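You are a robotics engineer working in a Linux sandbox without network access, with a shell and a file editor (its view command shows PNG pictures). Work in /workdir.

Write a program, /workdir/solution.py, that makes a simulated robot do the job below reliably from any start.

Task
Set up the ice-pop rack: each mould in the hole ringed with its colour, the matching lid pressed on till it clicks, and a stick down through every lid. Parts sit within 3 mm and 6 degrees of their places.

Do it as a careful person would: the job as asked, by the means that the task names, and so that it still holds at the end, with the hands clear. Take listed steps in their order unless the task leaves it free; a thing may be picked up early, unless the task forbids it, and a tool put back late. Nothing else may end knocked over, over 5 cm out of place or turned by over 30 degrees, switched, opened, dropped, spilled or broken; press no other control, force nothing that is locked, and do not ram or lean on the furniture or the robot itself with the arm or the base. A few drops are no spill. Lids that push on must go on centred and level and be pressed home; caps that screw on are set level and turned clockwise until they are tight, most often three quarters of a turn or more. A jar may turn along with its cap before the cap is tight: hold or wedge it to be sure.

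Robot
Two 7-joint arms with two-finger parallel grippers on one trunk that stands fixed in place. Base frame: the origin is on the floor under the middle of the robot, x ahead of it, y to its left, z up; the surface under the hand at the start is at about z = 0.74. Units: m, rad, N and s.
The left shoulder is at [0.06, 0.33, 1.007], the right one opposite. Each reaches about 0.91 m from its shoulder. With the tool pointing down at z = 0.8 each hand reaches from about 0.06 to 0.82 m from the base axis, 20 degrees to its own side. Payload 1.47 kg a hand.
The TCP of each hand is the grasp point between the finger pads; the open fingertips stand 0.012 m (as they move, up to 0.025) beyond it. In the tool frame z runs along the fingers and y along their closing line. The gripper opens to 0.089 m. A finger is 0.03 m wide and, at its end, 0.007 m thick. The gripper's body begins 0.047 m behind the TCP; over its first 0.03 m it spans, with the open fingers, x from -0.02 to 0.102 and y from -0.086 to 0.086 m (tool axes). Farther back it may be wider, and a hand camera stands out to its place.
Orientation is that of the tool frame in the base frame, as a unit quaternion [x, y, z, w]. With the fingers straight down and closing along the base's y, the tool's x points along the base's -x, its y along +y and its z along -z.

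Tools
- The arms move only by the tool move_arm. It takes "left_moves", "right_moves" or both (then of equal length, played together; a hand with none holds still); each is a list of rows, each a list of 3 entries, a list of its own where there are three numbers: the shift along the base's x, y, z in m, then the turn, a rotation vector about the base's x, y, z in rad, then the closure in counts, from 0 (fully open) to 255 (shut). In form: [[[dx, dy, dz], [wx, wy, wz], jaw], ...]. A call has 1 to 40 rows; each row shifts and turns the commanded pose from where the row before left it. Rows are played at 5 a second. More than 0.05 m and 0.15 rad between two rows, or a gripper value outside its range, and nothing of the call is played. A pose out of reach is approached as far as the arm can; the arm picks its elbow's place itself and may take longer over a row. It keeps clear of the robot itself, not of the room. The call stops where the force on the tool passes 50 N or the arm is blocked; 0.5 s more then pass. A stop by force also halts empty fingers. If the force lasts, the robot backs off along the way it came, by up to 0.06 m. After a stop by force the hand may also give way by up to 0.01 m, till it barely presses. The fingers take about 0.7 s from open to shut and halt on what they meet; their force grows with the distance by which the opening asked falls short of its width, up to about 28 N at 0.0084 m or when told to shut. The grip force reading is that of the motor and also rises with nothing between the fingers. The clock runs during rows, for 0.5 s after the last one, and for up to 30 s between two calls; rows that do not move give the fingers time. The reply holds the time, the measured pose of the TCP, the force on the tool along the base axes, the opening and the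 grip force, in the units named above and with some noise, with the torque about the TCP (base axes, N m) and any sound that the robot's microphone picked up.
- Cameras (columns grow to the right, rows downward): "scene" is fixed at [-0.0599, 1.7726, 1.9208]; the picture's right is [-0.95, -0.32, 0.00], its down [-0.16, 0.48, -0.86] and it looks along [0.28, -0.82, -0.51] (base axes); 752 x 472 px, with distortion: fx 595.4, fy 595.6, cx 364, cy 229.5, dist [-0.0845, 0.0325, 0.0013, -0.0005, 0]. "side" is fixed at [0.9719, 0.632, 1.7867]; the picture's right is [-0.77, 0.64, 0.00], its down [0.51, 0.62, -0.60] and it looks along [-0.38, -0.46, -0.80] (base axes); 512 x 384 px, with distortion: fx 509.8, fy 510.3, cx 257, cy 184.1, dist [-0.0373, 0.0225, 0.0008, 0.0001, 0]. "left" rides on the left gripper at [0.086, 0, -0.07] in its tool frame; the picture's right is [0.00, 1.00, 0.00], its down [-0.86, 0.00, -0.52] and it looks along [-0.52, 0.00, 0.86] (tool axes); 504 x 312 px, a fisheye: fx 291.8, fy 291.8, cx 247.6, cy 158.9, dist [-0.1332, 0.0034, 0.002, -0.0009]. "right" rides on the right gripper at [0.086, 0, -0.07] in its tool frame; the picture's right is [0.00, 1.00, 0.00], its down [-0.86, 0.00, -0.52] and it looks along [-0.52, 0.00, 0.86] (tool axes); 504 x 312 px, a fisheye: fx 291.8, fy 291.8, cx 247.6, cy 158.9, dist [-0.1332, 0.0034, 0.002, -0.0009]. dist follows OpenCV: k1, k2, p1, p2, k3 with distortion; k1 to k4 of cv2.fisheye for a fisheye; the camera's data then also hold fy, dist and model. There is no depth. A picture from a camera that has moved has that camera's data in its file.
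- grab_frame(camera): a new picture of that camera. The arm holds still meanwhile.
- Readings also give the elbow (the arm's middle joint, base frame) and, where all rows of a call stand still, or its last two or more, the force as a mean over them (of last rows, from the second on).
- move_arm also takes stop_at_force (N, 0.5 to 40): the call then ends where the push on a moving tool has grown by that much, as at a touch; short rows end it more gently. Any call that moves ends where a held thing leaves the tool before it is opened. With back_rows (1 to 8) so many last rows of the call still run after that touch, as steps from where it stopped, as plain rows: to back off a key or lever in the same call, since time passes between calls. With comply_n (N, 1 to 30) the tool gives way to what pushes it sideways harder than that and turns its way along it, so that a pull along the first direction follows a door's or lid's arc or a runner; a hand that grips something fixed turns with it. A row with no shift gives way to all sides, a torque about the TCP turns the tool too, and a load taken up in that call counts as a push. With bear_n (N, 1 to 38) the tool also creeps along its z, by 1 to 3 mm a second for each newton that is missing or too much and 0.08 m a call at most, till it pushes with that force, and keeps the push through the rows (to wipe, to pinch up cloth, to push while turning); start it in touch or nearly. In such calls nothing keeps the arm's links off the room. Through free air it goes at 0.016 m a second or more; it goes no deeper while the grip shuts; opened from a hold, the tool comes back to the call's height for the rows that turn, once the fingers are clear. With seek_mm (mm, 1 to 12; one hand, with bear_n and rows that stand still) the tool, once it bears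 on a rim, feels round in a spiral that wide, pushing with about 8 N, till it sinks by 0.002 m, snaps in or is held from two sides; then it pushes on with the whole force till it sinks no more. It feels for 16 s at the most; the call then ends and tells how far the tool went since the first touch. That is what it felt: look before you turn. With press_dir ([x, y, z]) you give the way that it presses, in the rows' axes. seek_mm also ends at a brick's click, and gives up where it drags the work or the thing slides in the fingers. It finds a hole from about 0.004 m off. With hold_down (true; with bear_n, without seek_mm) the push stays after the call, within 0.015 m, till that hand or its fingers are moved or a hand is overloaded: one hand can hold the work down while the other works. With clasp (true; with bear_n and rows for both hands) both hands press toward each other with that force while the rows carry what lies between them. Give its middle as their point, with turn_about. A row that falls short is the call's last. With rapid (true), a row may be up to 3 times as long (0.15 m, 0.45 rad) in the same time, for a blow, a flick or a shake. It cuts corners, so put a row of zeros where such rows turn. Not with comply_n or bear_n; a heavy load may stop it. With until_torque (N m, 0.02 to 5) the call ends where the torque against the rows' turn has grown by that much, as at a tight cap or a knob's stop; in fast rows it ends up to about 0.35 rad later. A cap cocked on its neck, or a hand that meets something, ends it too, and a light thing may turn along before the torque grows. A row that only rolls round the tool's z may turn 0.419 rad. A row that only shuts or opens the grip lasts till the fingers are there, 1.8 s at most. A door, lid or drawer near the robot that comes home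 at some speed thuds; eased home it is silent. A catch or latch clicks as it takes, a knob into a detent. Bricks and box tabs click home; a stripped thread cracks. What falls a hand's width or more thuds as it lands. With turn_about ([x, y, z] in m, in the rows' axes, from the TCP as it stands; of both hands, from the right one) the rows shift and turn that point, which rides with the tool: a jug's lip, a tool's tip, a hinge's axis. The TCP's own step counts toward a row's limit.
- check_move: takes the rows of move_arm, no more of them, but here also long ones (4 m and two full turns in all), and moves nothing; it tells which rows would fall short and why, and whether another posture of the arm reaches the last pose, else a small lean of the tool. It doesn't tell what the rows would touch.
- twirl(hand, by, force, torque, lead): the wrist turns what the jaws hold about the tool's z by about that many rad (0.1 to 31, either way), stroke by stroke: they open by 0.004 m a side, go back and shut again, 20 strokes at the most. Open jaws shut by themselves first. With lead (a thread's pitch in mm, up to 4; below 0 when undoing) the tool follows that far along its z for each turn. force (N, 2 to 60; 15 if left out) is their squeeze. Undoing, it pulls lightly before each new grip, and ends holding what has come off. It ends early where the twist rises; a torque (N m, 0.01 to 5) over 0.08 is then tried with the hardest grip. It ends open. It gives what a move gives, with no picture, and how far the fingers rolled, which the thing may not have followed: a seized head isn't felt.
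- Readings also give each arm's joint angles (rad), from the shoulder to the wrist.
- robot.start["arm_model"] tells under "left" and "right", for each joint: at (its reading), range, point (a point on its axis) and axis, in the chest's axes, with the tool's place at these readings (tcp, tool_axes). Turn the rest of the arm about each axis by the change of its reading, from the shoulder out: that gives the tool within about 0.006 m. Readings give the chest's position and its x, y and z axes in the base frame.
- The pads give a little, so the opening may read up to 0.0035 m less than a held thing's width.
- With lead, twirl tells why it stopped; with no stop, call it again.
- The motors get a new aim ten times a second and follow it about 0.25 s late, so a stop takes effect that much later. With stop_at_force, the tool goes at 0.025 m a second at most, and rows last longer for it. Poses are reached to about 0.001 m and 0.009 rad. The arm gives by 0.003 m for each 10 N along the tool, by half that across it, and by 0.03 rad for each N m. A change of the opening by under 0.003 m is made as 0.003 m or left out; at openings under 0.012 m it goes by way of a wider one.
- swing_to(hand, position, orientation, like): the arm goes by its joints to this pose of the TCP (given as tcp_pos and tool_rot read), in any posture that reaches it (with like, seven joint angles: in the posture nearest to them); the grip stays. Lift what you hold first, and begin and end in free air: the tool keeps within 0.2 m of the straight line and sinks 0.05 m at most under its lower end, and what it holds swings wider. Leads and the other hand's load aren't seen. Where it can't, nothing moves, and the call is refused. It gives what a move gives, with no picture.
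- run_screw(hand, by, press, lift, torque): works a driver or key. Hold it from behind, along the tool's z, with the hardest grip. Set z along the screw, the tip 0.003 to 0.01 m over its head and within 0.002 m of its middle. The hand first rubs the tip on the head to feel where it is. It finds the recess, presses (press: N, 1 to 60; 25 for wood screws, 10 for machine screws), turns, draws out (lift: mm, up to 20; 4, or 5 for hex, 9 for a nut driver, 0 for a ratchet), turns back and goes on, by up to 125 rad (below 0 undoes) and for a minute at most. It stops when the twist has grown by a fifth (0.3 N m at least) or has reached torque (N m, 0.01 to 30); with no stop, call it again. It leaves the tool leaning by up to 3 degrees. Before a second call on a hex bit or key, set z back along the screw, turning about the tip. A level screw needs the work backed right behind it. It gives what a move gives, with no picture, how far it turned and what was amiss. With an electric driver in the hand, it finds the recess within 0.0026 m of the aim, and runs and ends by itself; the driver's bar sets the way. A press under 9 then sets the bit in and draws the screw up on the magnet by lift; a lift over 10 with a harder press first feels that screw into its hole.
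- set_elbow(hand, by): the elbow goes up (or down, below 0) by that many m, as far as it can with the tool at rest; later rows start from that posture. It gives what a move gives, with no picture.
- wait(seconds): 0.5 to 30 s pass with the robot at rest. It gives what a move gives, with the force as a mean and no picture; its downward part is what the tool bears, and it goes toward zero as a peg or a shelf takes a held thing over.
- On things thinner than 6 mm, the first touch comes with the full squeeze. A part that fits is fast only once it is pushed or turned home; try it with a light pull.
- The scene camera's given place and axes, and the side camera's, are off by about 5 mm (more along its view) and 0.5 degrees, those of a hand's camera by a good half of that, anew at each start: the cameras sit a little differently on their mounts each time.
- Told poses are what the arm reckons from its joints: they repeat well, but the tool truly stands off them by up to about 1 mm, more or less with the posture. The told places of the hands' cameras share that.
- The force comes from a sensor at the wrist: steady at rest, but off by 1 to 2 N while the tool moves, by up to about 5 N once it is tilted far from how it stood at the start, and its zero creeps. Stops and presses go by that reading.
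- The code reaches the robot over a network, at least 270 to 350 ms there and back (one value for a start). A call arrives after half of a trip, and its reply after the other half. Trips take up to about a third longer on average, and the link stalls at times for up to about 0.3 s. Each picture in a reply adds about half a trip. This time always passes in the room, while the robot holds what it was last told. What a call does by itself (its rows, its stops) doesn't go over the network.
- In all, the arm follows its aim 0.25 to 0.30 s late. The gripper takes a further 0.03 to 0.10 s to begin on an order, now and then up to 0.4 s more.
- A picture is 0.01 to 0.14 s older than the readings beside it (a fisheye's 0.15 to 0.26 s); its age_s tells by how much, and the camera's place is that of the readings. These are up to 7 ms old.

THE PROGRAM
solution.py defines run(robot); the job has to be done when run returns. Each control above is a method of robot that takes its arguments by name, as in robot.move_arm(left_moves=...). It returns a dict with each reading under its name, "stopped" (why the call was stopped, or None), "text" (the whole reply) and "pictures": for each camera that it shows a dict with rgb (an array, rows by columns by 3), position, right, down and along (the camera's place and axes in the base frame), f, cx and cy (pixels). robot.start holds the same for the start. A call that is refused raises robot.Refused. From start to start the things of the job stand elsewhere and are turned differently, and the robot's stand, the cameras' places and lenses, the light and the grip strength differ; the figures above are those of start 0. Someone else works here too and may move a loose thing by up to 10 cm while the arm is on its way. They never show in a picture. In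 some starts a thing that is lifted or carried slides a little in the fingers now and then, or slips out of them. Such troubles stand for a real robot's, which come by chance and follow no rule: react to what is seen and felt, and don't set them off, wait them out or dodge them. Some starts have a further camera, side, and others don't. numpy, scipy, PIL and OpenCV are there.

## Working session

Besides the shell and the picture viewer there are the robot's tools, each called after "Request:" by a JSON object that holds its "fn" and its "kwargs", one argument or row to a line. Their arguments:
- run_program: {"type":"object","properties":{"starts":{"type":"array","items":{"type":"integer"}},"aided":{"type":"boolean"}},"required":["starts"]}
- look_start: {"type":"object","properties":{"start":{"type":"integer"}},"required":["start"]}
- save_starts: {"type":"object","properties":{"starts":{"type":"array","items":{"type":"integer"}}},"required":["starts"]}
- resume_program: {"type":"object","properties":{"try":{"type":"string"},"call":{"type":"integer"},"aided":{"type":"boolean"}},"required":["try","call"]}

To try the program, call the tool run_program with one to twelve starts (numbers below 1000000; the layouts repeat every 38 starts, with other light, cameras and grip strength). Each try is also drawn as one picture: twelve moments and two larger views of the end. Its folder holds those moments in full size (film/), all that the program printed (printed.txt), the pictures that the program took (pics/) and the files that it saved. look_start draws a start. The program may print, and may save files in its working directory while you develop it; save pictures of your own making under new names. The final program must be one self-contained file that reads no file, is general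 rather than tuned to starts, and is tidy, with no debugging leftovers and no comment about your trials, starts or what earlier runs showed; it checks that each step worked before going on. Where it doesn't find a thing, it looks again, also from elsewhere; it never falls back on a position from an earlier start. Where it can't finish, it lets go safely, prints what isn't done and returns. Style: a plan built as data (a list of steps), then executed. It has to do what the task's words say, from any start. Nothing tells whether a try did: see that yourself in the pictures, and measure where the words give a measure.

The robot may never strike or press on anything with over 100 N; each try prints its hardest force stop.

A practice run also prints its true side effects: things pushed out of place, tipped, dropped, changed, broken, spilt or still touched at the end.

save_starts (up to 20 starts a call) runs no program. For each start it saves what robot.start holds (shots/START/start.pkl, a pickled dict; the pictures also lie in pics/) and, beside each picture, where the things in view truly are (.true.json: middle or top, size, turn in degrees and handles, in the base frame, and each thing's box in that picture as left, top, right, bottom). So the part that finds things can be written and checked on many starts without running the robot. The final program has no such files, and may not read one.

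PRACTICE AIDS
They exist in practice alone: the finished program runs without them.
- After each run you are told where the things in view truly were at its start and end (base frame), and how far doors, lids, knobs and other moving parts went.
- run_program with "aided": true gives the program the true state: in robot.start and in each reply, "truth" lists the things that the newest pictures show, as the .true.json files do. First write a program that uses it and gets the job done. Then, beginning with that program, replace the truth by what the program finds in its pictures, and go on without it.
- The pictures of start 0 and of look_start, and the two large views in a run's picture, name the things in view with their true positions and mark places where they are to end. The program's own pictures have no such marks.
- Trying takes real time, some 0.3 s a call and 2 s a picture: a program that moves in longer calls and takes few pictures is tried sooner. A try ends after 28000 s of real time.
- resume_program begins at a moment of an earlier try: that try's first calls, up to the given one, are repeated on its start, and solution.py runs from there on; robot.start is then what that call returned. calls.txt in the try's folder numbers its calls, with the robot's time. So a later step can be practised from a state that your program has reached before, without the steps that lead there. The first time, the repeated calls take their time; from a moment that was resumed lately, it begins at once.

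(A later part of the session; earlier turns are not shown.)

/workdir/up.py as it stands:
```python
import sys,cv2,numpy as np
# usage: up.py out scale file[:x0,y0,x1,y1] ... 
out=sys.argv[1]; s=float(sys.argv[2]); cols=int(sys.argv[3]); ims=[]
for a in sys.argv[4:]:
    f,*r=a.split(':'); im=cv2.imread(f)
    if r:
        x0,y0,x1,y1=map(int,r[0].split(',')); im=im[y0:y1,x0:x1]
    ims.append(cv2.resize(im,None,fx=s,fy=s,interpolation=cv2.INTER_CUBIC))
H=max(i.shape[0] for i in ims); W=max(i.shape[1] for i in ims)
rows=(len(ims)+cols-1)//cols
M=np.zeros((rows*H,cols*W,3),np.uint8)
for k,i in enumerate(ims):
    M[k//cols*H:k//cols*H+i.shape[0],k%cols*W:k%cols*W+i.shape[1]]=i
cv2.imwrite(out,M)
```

View /workdir/v/a.png

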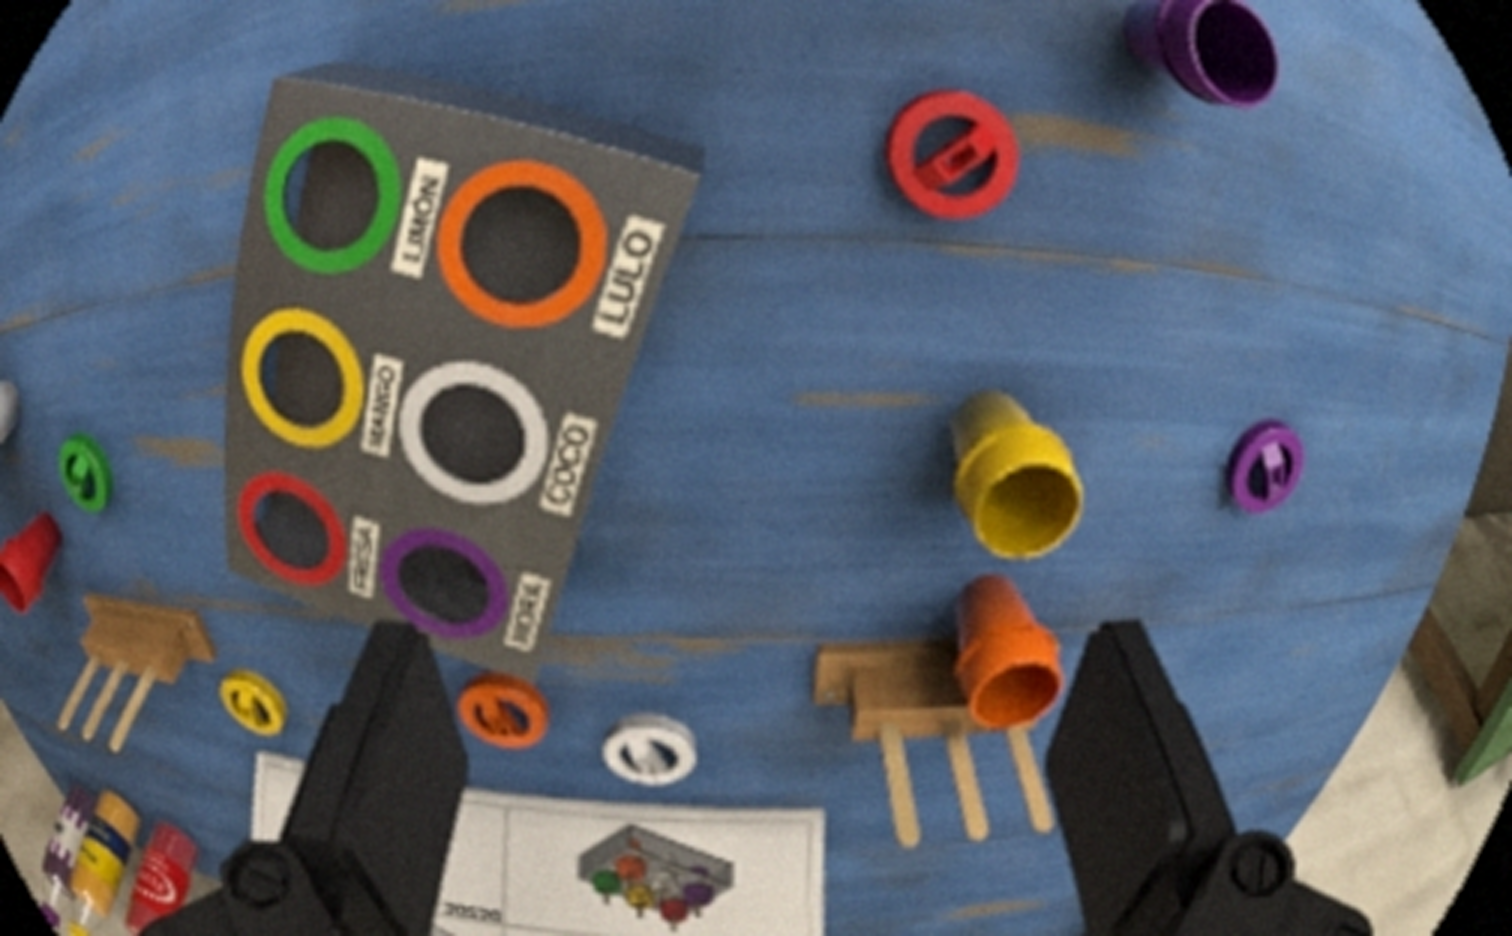

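View /workdir/v/b.png

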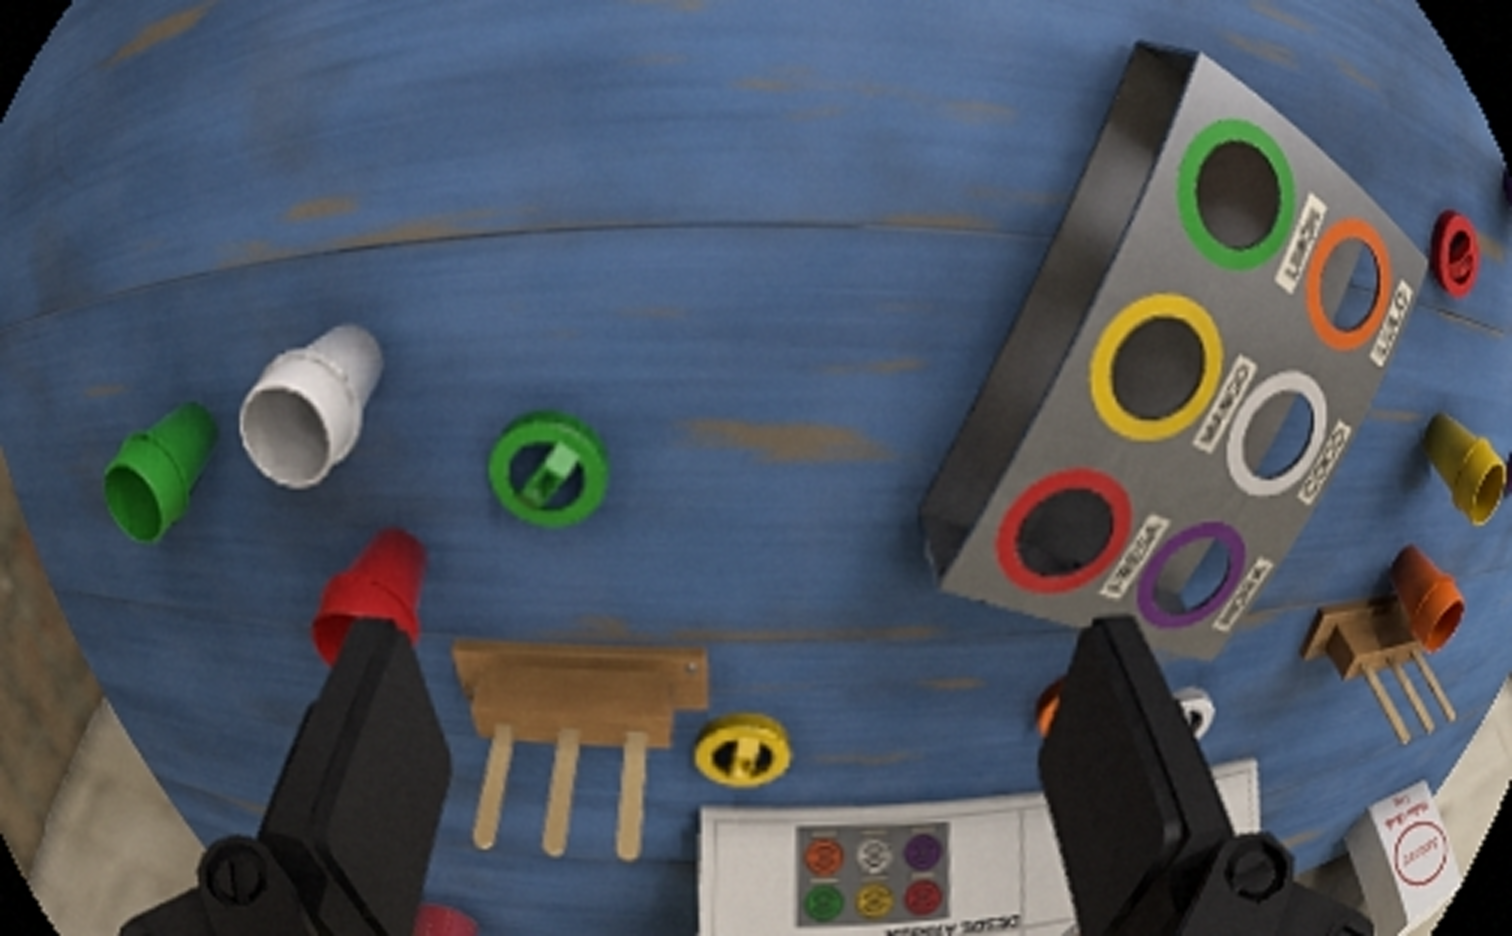

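View /workdir/v/c.png

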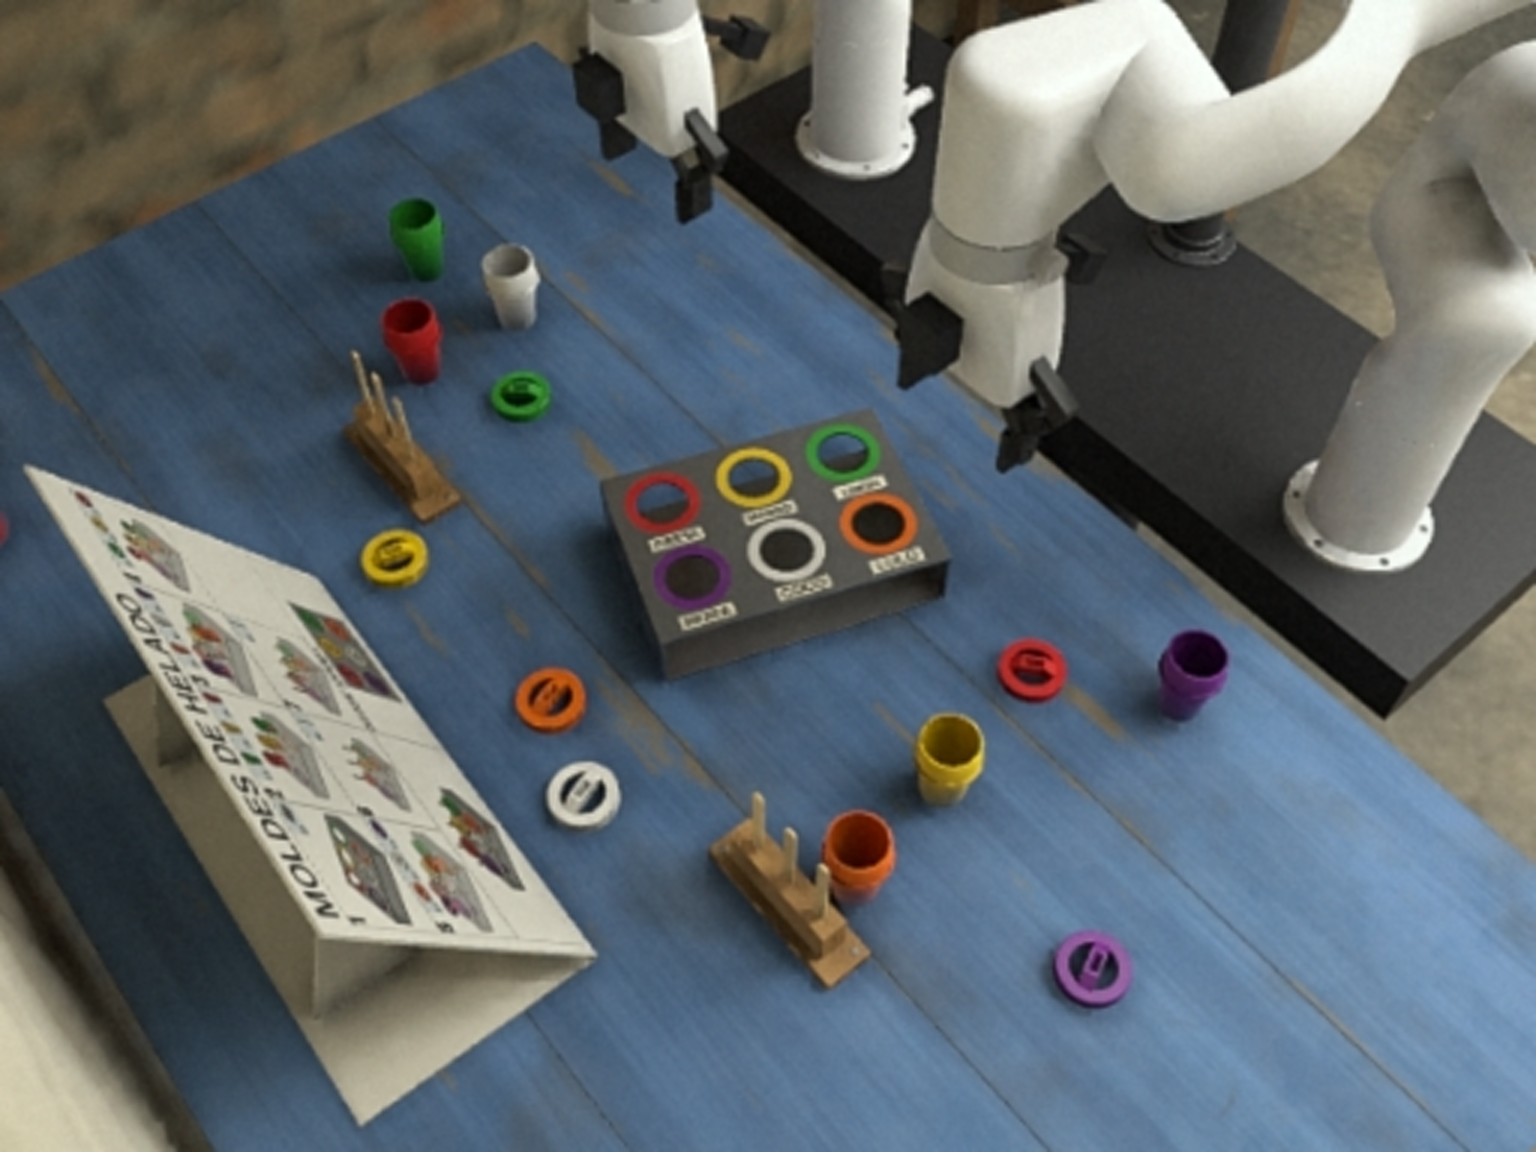

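```bash
cd /workdir; cat > truth.py <<'E'
import json,glob
def things(s):
    T={}
    for f in sorted(glob.glob(f'shots/{s}/pics/*.true.json')):
        for t in json.load(open(f))['things']:
            T[(t['name'],tuple(t['centre']))]=t
    return list(T.values())
if __name__=='__main__':
  import pickle
  for s in range(38):
    d=pickle.load(open(f'shots/{s}/start.pkl','rb'))
    print('==',s,d['left_tcp_pos'],d['right_tcp_pos'],d['chest position'],list(d['pictures']))
    print('; '.join(f"{t['name'].replace('ice-pop ','').replace('slotted ','').replace('lolly ','')} {t['centre']} {t['yaw']:.0f}"+(f" T{t['tilt']}" if t['tilt']>1 else '') for t in sorted(things(s),key=lambda t:t['name'].split()[-1])))
E
python3 truth.py | cut -c1-900 | head -40; python3 -c "
from truth import *
import collections
c=collections.Counter()
for s in range(38):
    for t in things(s): c[(t['name'],tuple(t['size']))]+=1
for k,v in sorted(c.items()): print(k,v)
"
```

```text
== 0 [0.4262, 0.18, 1.0137] [0.4341, -0.1613, 1.0036] [-0.0001, 0.0, 1.007] ['scene', 'right', 'left', 'side']
red lid [0.394, 0.262, 0.749] -50; yellow lid [0.73, -0.161, 0.749] 167; green lid [0.543, -0.247, 0.749] 139; red mould [0.596, -0.336, 0.777] 46; yellow mould [0.519, 0.291, 0.777] -105; green mould [0.519, -0.452, 0.777] 150; purple mould [0.323, 0.357, 0.777] -95; white mould [0.487, -0.338, 0.777] -109; orange mould [0.624, 0.308, 0.777] 175; rack [0.482, 0.042, 0.77] 160; stick [0.672, 0.323, 0.807] -90; stick [0.672, 0.289, 0.807] -90; stick [0.672, 0.255, 0.807] -90; stick [0.672, -0.213, 0.807] -90; stick [0.672, -0.247, 0.807] -90; stick [0.672, -0.281, 0.807] -90
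== 1 [0.3554, 0.6006, 1.1014] [0.4278, -0.177, 1.0677] [0.0001, 0.0, 1.007] ['scene', 'right', 'left', 'side']
red lid [0.474, 0.269, 0.749] 138; yellow lid [0.478, -0.242, 0.749] 162; green lid [0.499, -0.38, 0.749] 83; red mould [0.786, -0.406, 0.777] 149; yellow mould [0.463, 0.164, 0.777] -28; green mould [0.391, -0.426, 0.777] -10; purple mould [0.709, 0.087, 0.777] 73; white mould [0.58, -0.275, 0.777] -161; orange mould [0.75, 0.277, 0.777] -4; rack [0.477, -0.033, 0.77] 88; stick [0.672, 0.273, 0.807] -90; stick [0.672, 0.239, 0.807] -90; stick [0.672, 0.205, 0.807] -90; stick [0.672, -0.263, 0.807] -90; stick [0.672, -0.297, 0.807] -90; stick [0.672, -0.331, 0.807] -90
== 2 [0.4439, 0.1285, 1.0504] [0.42, -0.1944, 1.0649] [-0.0001, 0.0001, 1.0071] ['scene', 'right', 'left', 'side']
red lid [0.353, 0.181, 0.749] 30; yellow lid [0.404, -0.483, 0.749] 72; green lid [0.706, -0.163, 0.749] -98; red mould [0.73, -0.314, 0.777] 34; yellow mould [0.647, 0.121, 0.777] 118; green mould [0.624, -0.29, 0.777] -113; purple mould [0.578, 0.243, 0.777] -38; white mould [0.403, -0.281, 0.777] 48; orange mould [0.584, 0.364, 0.777] 98; rack [0.435, -0.07, 0.77] -106; stick [0.672, 0.273, 0.807] -90; stick [0.672, 0.239, 0.807] -90; stick [0.672, 0.205, 0.807] -90; stick [0.672, -0.263, 0.807] -90; stick [0.672, -0.297, 0.807] -90; stick [0.672, -0.331, 0.807] -90
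== 3 [0.4439, 0.1321, 1.0275] [0.3305, -0.6252, 1.0184] [0.0001, 0.0, 1.0071] ['scene', 'right', 'left']
red lid [0.393, 0.251, 0.749] -127; yellow lid [0.404, -0.276, 0.749] 35; green lid [0.621, -0.454, 0.749] -31; red mould [0.537, -0.169, 0.777] 86; yellow mould [0.643, 0.139, 0.777] 112; green mould [0.302, -0.144, 0.777] -133; purple mould [0.538, 0.393, 0.777] -131; white mould [0.679, -0.207, 0.777] -42; orange mould [0.576, 0.305, 0.777] -21; rack [0.534, -0.022, 0.77] 2; stick [0.672, 0.273, 0.807] -90; stick [0.672, 0.239, 0.807] -90; stick [0.672, 0.205, 0.807] -90; stick [0.672, -0.263, 0.807] -90; stick [0.672, -0.297, 0.807] -90; stick [0.672, -0.331, 0.807] -90
== 4 [0.4474, 0.6709, 1.0494] [0.4119, -0.2099, 1.0257] [0.0002, -0.0001, 1.0069] ['scene', 'right', 'left', 'side']
red lid [0.616, 0.417, 0.749] 161; yellow lid [0.347, -0.25, 0.749] 52; green lid [0.555, -0.309, 0.749] 42; red mould [0.697, -0.075, 0.777] -17; yellow mould [0.672, 0.006, 0.777] 3; green mould [0.603, -0.168, 0.777] 81; purple mould [0.55, 0.291, 0.777] 107; white mould [0.786, -0.283, 0.777] 29; orange mould [0.426, 0.259, 0.777] -103; rack [0.458, -0.026, 0.77] 179; stick [0.672, 0.273, 0.807] -90; stick [0.672, 0.239, 0.807] -90; stick [0.672, 0.205, 0.807] -90; stick [0.672, -0.263, 0.807] -90; stick [0.672, -0.297, 0.807] -90; stick [0.672, -0.331, 0.807] -90
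== 5 [0.3772, 0.5746, 1.0657] [0.3262, -0.6295, 1.0028] [0.0002, 0.0002, 1.0071] ['scene', 'right', 'left', 'side']
red lid [0.441, -0.097, 0.749] 10; yellow lid [0.625, -0.349, 0.749] -29; green lid [0.592, -0.244, 0.749] -129; red mould [0.482, -0.224, 0.777] -97; yellow mould [0.787, 0.14, 0.777] 178; green mould [0.791, -0.274, 0.777] 3; purple mould [0.761, 0.3, 0.777] 89; white mould [0.775, -0.161, 0.777] 115; orange mould [0.779, 0.007, 0.777] -40; rack [0.62, -0.06, 0.77] -94; stick [0.722, 0.223, 0.807] -90; stick [0.722, 0.189, 0.807] -90; stick [0.722, 0.155, 0.807] -90; stick [0.722, -0.313, 0.807] -90; stick [0.722, -0.347, 0.807] -90; stick [0.722, -0.381, 0.807] -90
== 6 [0.4443, 0.6744, 0.9799] [0.4221, -0.1902, 1.0622] [0.0001, -0.0001, 1.0069] ['scene', 'right', 'left', 'side']
red lid [0.541, 0.322, 0.749] 99; yellow lid [0.579, -0.207, 0.749] 107; green lid [0.446, -0.237, 0.749] 165; red mould [0.544, -0.512, 0.777] 23; yellow mould [0.397, 0.105, 0.777] 77; green mould [0.774, -0.303, 0.777] 92; purple mould [0.714, 0.258, 0.777] -98; white mould [0.288, -0.125, 0.777] -109; orange mould [0.311, 0.105, 0.777] -95; rack [0.619, -0.05, 0.77] -169; stick [0.672, 0.273, 0.807] -90; stick [0.672, 0.239, 0.807] -90; stick [0.672, 0.205, 0.807] -90; stick [0.672, -0.263, 0.807] -90; stick [0.672, -0.297, 0.807] -90; stick [0.672, -0.331, 0.807] -90
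== 7 [0.3996, 0.5418, 1.0536] [0.2954, -0.6538, 1.0367] [-0.0002, 0.0001, 1.007] ['scene', 'right', 'left', 'side']
red lid [0.63, 0.122, 0.749] 23; yellow lid [0.811, -0.434, 0.749] -58; green lid [0.744, -0.103, 0.749] -161; red mould [0.595, -0.296, 0.777] -99; yellow mould [0.472, 0.083, 0.777] -179; green mould [0.678, -0.241, 0.777] -104; purple mould [0.686, 0.007, 0.777] 60; white mould [0.512, -0.361, 0.777] -156; orange mould [0.774, 0.076, 0.777] -107; rack [0.463, -0.128, 0.77] -14; stick [0.722, 0.173, 0.807] -90; stick [0.722, 0.139, 0.807] -90; stick [0.722, 0.105, 0.807] -90; stick [0.722, -0.363, 0.807] -90; stick [0.722, -0.397, 0.807] -90; stick [0.722, -0.431, 0.807] -90
== 8 [0.4598, 0.6567, 1.034] [0.398, -0.2362, 1.0586] [-0.0001, 0.0002, 1.0071] ['scene', 'right', 'left', 'side']
red lid [0.726, 0.186, 0.749] -177; yellow lid [0.554, -0.413, 0.749] -133; green lid [0.593, -0.219, 0.749] -60; red mould [0.497, -0.302, 0.777] 113; yellow mould [0.643, 0.42, 0.777] -91; green mould [0.724, -0.372, 0.777] -151; purple mould [0.804, 0.213, 0.777] 37; white mould [0.404, 0.003, 0.777] -50; orange mould [0.667, 0.333, 0.777] 45; rack [0.621, -0.028, 0.77] 24; stick [0.672, 0.273, 0.807] -90; stick [0.672, 0.239, 0.807] -90; stick [0.672, 0.205, 0.807] -90; stick [0.672, -0.263, 0.807] -90; stick [0.672, -0.297, 0.807] -90; stick [0.672, -0.331, 0.807] -90
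== 9 [0.3665, 0.1404, 1.0831] [0.4597, -0.1893, 1.0085] [0.0002, 0.0001, 1.0069] ['scene', 'right', 'left', 'side']
red lid [0.343, 0.237, 0.749] -94; yellow lid [0.541, -0.416, 0.749] 50; green lid [0.303, -0.208, 0.749] 89; red mould [0.539, -0.294, 0.777] 56; yellow mould [0.717, 0.114, 0.777] 67; green mould [0.537, -0.197, 0.777] -96; purple mould [0.806, 0.413, 0.777] 81; white mould [0.87, -0.29, 0.777] -80; orange mould [0.591, 0.359, 0.777] -105; rack [0.457, 0.008, 0.77] -26; stick [0.672, 0.323, 0.807] -90; stick [0.672, 0.289, 0.807] -90; stick [0.672, 0.255, 0.807] -90; stick [0.672, -0.213, 0.807] -90; stick [0.672, -0.247, 0.807] -90; stick [0.672, -0.281, 0.807] -90
== 10 [0.3249, 0.6306, 1.1077] [0.3783, -0.573, 1.0636] [0.0001, 0.0, 1.007] ['scene', 'right', 'left', 'side']
red lid [0.467, 0.455, 0.749] -168; yellow lid [0.743, -0.113, 0.749] 145; green lid [0.381, -0.07, 0.749] 131; red mould [0.769, -0.281, 0.777] 17; yellow mould [0.61, 0.455, 0.777] -89; green mould [0.609, -0.363, 0.777] 91; purple mould [0.717, 0.448, 0.777] -83; white mould [0.61, -0.112, 0.777] 62; orange mould [0.73, 0.238, 0.777] 177; rack [0.56, 0.077, 0.77] -85; stick [0.672, 0.373, 0.807] -90; stick [0.672, 0.339, 0.807] -90; stick [0.672, 0.305, 0.807] -90; stick [0.672, -0.163, 0.807] -90; stick [0.672, -0.197, 0.807] -90; stick [0.672, -0.231, 0.807] -90
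== 11 [0.3612, 0.1512, 1.0981] [0.4007, -0.2315, 1.0522] [0.0001, 0.0002, 1.0071] ['scene', 'right', 'left', 'side']
red lid [0.542, 0.312, 0.749] 122; yellow lid [0.577, -0.365, 0.749] 140; green lid [0.34, -0.042, 0.749] -106; red mould [0.486, -0.471, 0.777] 145; yellow mould [0.426, -0.061, 0.777] -166; green mould [0.711, -0.39, 0.777] -15; purple mould [0.713, 0.139, 0.777] -52; white mould [0.454, -0.249, 0.777] 166; orange mould [0.449, 0.437, 0.777] -142; rack [0.566, 0.02, 0.77] -90; stick [0.672, 0.323, 0.807] -90; stick [0.672, 0.289, 0.807] -90; stick [0.672, 0.255, 0.807] -90; stick [0.672, -0.213, 0.807] -90; stick [0.672, -0.247, 0.807] -90; stick [0.672, -0.281, 0.807] -90
== 12 [0.4389, 0.1466, 1.0084] [0.4165, -0.2016, 1.0309] [0.0001, 0.0001, 1.0071] ['scene', 'right', 'left', 'side']
red lid [0.374, 0.121, 0.749] 138; yellow lid [0.376, -0.262, 0.749] 48; green lid [0.719, -0.049, 0.749] 171; red mould [0.736, -0.375, 0.777] -118; yellow mould [0.871, 0.222, 0.777] 42; green mould [0.643, -0.464, 0.777] 58; purple mould [0.506, 0.268, 0.777] 93; white mould [0.591, -0.243, 0.777] -71; orange mould [0.574, 0.184, 0.777] 14; rack [0.516, -0.044, 0.77] -89; stick [0.672, 0.273, 0.807] -90; stick [0.672, 0.239, 0.807] -90; stick [0.672, 0.205, 0.807] -90; stick [0.672, -0.263, 0.807] -90; stick [0.672, -0.297, 0.807] -90; stick [0.672, -0.331, 0.807] -90
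== 13 [0.3543, 0.6013, 1.0451] [0.4338, -0.1614, 1.0208] [0.0001, -0.0, 1.0069] ['scene', 'right', 'left', 'side']
red lid [0.408, 0.105, 0.749] 177; yellow lid [0.582, -0.336, 0.749] 135; green lid [0.488, -0.488, 0.749] -80; red mould [0.36, -0.276, 0.777] 1; yellow mould [0.717, 0.102, 0.777] 115; green mould [0.6, -0.229, 0.777] -165; purple mould [0.731, 0.202, 0.777] -54; white mould [0.317, -0.132, 0.777] 14; orange mould [0.628, 0.297, 0.777] -96; rack [0.567, -0.006, 0.77] -97; stick [0.672, 0.273, 0.807] -90; stick [0.672, 0.239, 0.807] -90; stick [0.672, 0.205, 0.807] -90; stick [0.672, -0.263, 0.807] -90; stick [0.672, -0.297, 0.807] -90; stick [0.672, -0.331, 0.807] -90
== 14 [0.4489, 0.6694, 1.048] [0.4096, -0.2155, 1.0828] [-0.0002, 0.0001, 1.0069] ['scene', 'right', 'left', 'side']
red lid [0.328, 0.174, 0.749] 19; yellow lid [0.555, -0.415, 0.749] 35; green lid [0.381, -0.075, 0.749] 165; red mould [0.577, -0.295, 0.777] -15; yellow mould [0.751, 0.097, 0.777] 90; green mould [0.678, -0.466, 0.777] 133; purple mould [0.529, 0.198, 0.777] 123; white mould [0.492, -0.245, 0.777] 94; orange mould [0.813, 0.322, 0.777] 8; rack [0.62, -0.034, 0.77] -90; stick [0.722, 0.273, 0.807] -90; stick [0.722, 0.239, 0.807] -90; stick [0.722, 0.205, 0.807] -90; stick [0.722, -0.263, 0.807] -90; stick [0.722, -0.297, 0.807] -90; stick [0.722, -0.331, 0.807] -90
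== 15 [0.4496, 0.1113, 1.0522] [0.4117, -0.2102, 1.0373] [0.0001, 0.0002, 1.0071] ['scene', 'right', 'left', 'side']
red lid [0.635, 0.206, 0.749] -97; yellow lid [0.778, -0.252, 0.749] 157; green lid [0.767, -0.532, 0.749] -8; red mould [0.606, -0.495, 0.777] 168; yellow mould [0.551, 0.128, 0.777] -132; green mould [0.622, -0.609, 0.777] 149; purple mould [0.769, 0.011, 0.777] 41; white mould [0.4, -0.512, 0.777] -47; orange mould [0.59, 0.305, 0.777] -143; rack [0.623, -0.137, 0.77] -87; stick [0.722, 0.173, 0.807] -90; stick [0.722, 0.139, 0.807] -90; stick [0.722, 0.105, 0.807] -90; stick [0.722, -0.363, 0.807] -90; stick [0.722, -0.397, 0.807] -90; stick [0.722, -0.431, 0.807] -90
== 16 [0.3463, 0.1815, 1.1066] [0.4459, -0.1249, 1.0422] [-0.0001, 0.0001, 1.0071] ['scene', 'right', 'left', 'side']
red lid [0.582, 0.192, 0.749] -152; yellow lid [0.609, -0.115, 0.749] -48; green lid [0.731, -0.311, 0.749] 86; red mould [0.433, -0.189, 0.777] 79; yellow mould [0.474, 0.249, 0.777] -172; green mould [0.522, -0.409, 0.777] -85; purple mould [0.751, 0.213, 0.777] 114; white mould [0.447, -0.27, 0.777] -133; orange mould [0.712, 0.11, 0.777] -61; rack [0.458, 0.045, 0.77] -3; stick [0.672, 0.323, 0.807] -90; stick [0.672, 0.289, 0.807] -90; stick [0.672, 0.255, 0.807] -90; stick [0.672, -0.213, 0.807] -90; stick [0.672, -0.247, 0.807] -90; stick [0.672, -0.281, 0.807] -90
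== 17 [0.4428, 0.2265, 1.0844] [0.3506, -0.1749, 1.1045] [-0.0, -0.0, 1.0071] ['scene', 'right', 'left', 'side']
red lid [0.862, 0.335, 0.749] 170; yellow lid [0.439, -0.251, 0.749] 178; green lid [0.531, -0.176, 0.749] -99; red mould [0.771, -0.247, 0.777] 84; yellow mould [0.439, 0.321, 0.777] 164; green mould [0.643, -0.424, 0.777] -9; purple mould [0.57, 0.497, 0.777] -9; white mould [0.608, -0.319, 0.777] -105; orange mould [0.782, 0.067, 0.777] 35; rack [0.564, 0.005, 0.77] 166; stick [0.722, 0.323, 0.807] -90; stick [0.722, 0.289, 0.807] -90; stick [0.722, 0.255, 0.807] -90; stick [0.722, -0.213, 0.807] -90; stick [0.722, -0.247, 0.807] -90; stick [0.722, -0.281, 0.807] -90
== 18 [0.3514, 0.6044, 1.0378] [0.4722, -0.2321, 1.0109] [-0.0002, 0.0002, 1.0069] ['scene', 'right', 'left', 'side']
red lid [0.781, 0.23, 0.749] -72; yellow lid [0.385, -0.213, 0.749] -170; green lid [0.485, -0.258, 0.749] -14; red mould [0.722, -0.371, 0.777] 30; yellow mould [0.473, 0.19, 0.777] -144; green mould [0.543, -0.346, 0.777] 177; purple mould [0.588, 0.338, 0.777] -81; white mould [0.755, -0.204, 0.777] -86; orange mould [0.587, 0.203, 0.777] -30; rack [0.538, -0.013, 0.77] 10; stick [0.672, 0.273, 0.807] -90; stick [0.672, 0.239, 0.807] -90; stick [0.672, 0.205, 0.807] -90; stick [0.672, -0.263, 0.807] -90; stick [0.672, -0.297, 0.807] -90; stick [0.672, -0.331, 0.807] -90
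== 19 [0.4335, 0.1604, 1.0616] [0.4556, -0.3372, 1.0494] [0.0, 0.0, 1.0069] ['scene', 'right', 'left', 'side']
red lid [0.786, 0.067, 0.749] 135; yellow lid [0.641, -0.31, 0.749] 13; green lid [0.471, -0.073, 0.749] -102; red mould [0.447, -0.279, 0.777] 21; yellow mould [0.569, 0.193, 0.777] 20; green mould [0.439, -0.413, 0.777] -124; purple mould [0.726, 0.341, 0.777] -99; white mould [0.782, -0.197, 0.777] 45; orange mould [0.585, 0.367, 0.777] -56; rack [0.616, -0.08, 0.77] -90; stick [0.722, 0.223, 0.807] -90; stick [0.722, 0.189, 0.807] -90; stick [0.722, 0.155, 0.807] -90; stick [0.722, -0.313, 0.807] -90; stick [0.722, -0.347, 0.807] -90; stick [0.722, -0.381, 0.807] -90
('green ice-pop mould', (0.05, 0.05, 0.074)) 38
('green slotted lid', (0.053, 0.053, 0.019)) 38
('ice-pop rack', (0.246, 0.172, 0.06)) 38
('lolly stick', (0.01, 0.002, 0.114)) 227
('orange ice-pop mould', (0.05, 0.05, 0.074)) 38
('purple ice-pop mould', (0.05, 0.05, 0.074)) 38
('purple slotted lid', (0.053, 0.053, 0.019)) 1
('red ice-pop mould', (0.05, 0.05, 0.074)) 38
('red slotted lid', (0.053, 0.053, 0.019)) 38
('white ice-pop mould', (0.05, 0.05, 0.074)) 38
('yellow ice-pop mould', (0.05, 0.05, 0.074)) 38
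('yellow slotted lid', (0.053, 0.053, 0.019)) 38Exception ignored on flushing sys.stdout:
BrokenPipeError: [Errno 32] Broken pipe
```

```bash
cd /workdir; python3 up.py v/a.png 0.8 4 $(for s in 1 2 4 5 6 7 8 9 10 11 12 13 14 15 16 17; do echo shots/$s/pics/000_side.png; done); python3 up.py v/b.png 0.8 4 $(for s in 1 2 3 4 5 6 7 8 9 10 ; do echo shots/$s/pics/000_right.png shots/$s/pics/000_left.png; done);  python3 up.py v/c.png 0.7 3 $(for s in 1 2 3 4 5 6 7 8 9 10 11 12; do echo shots/$s/pics/000_scene.png; done)
```

```text
(no output)
```

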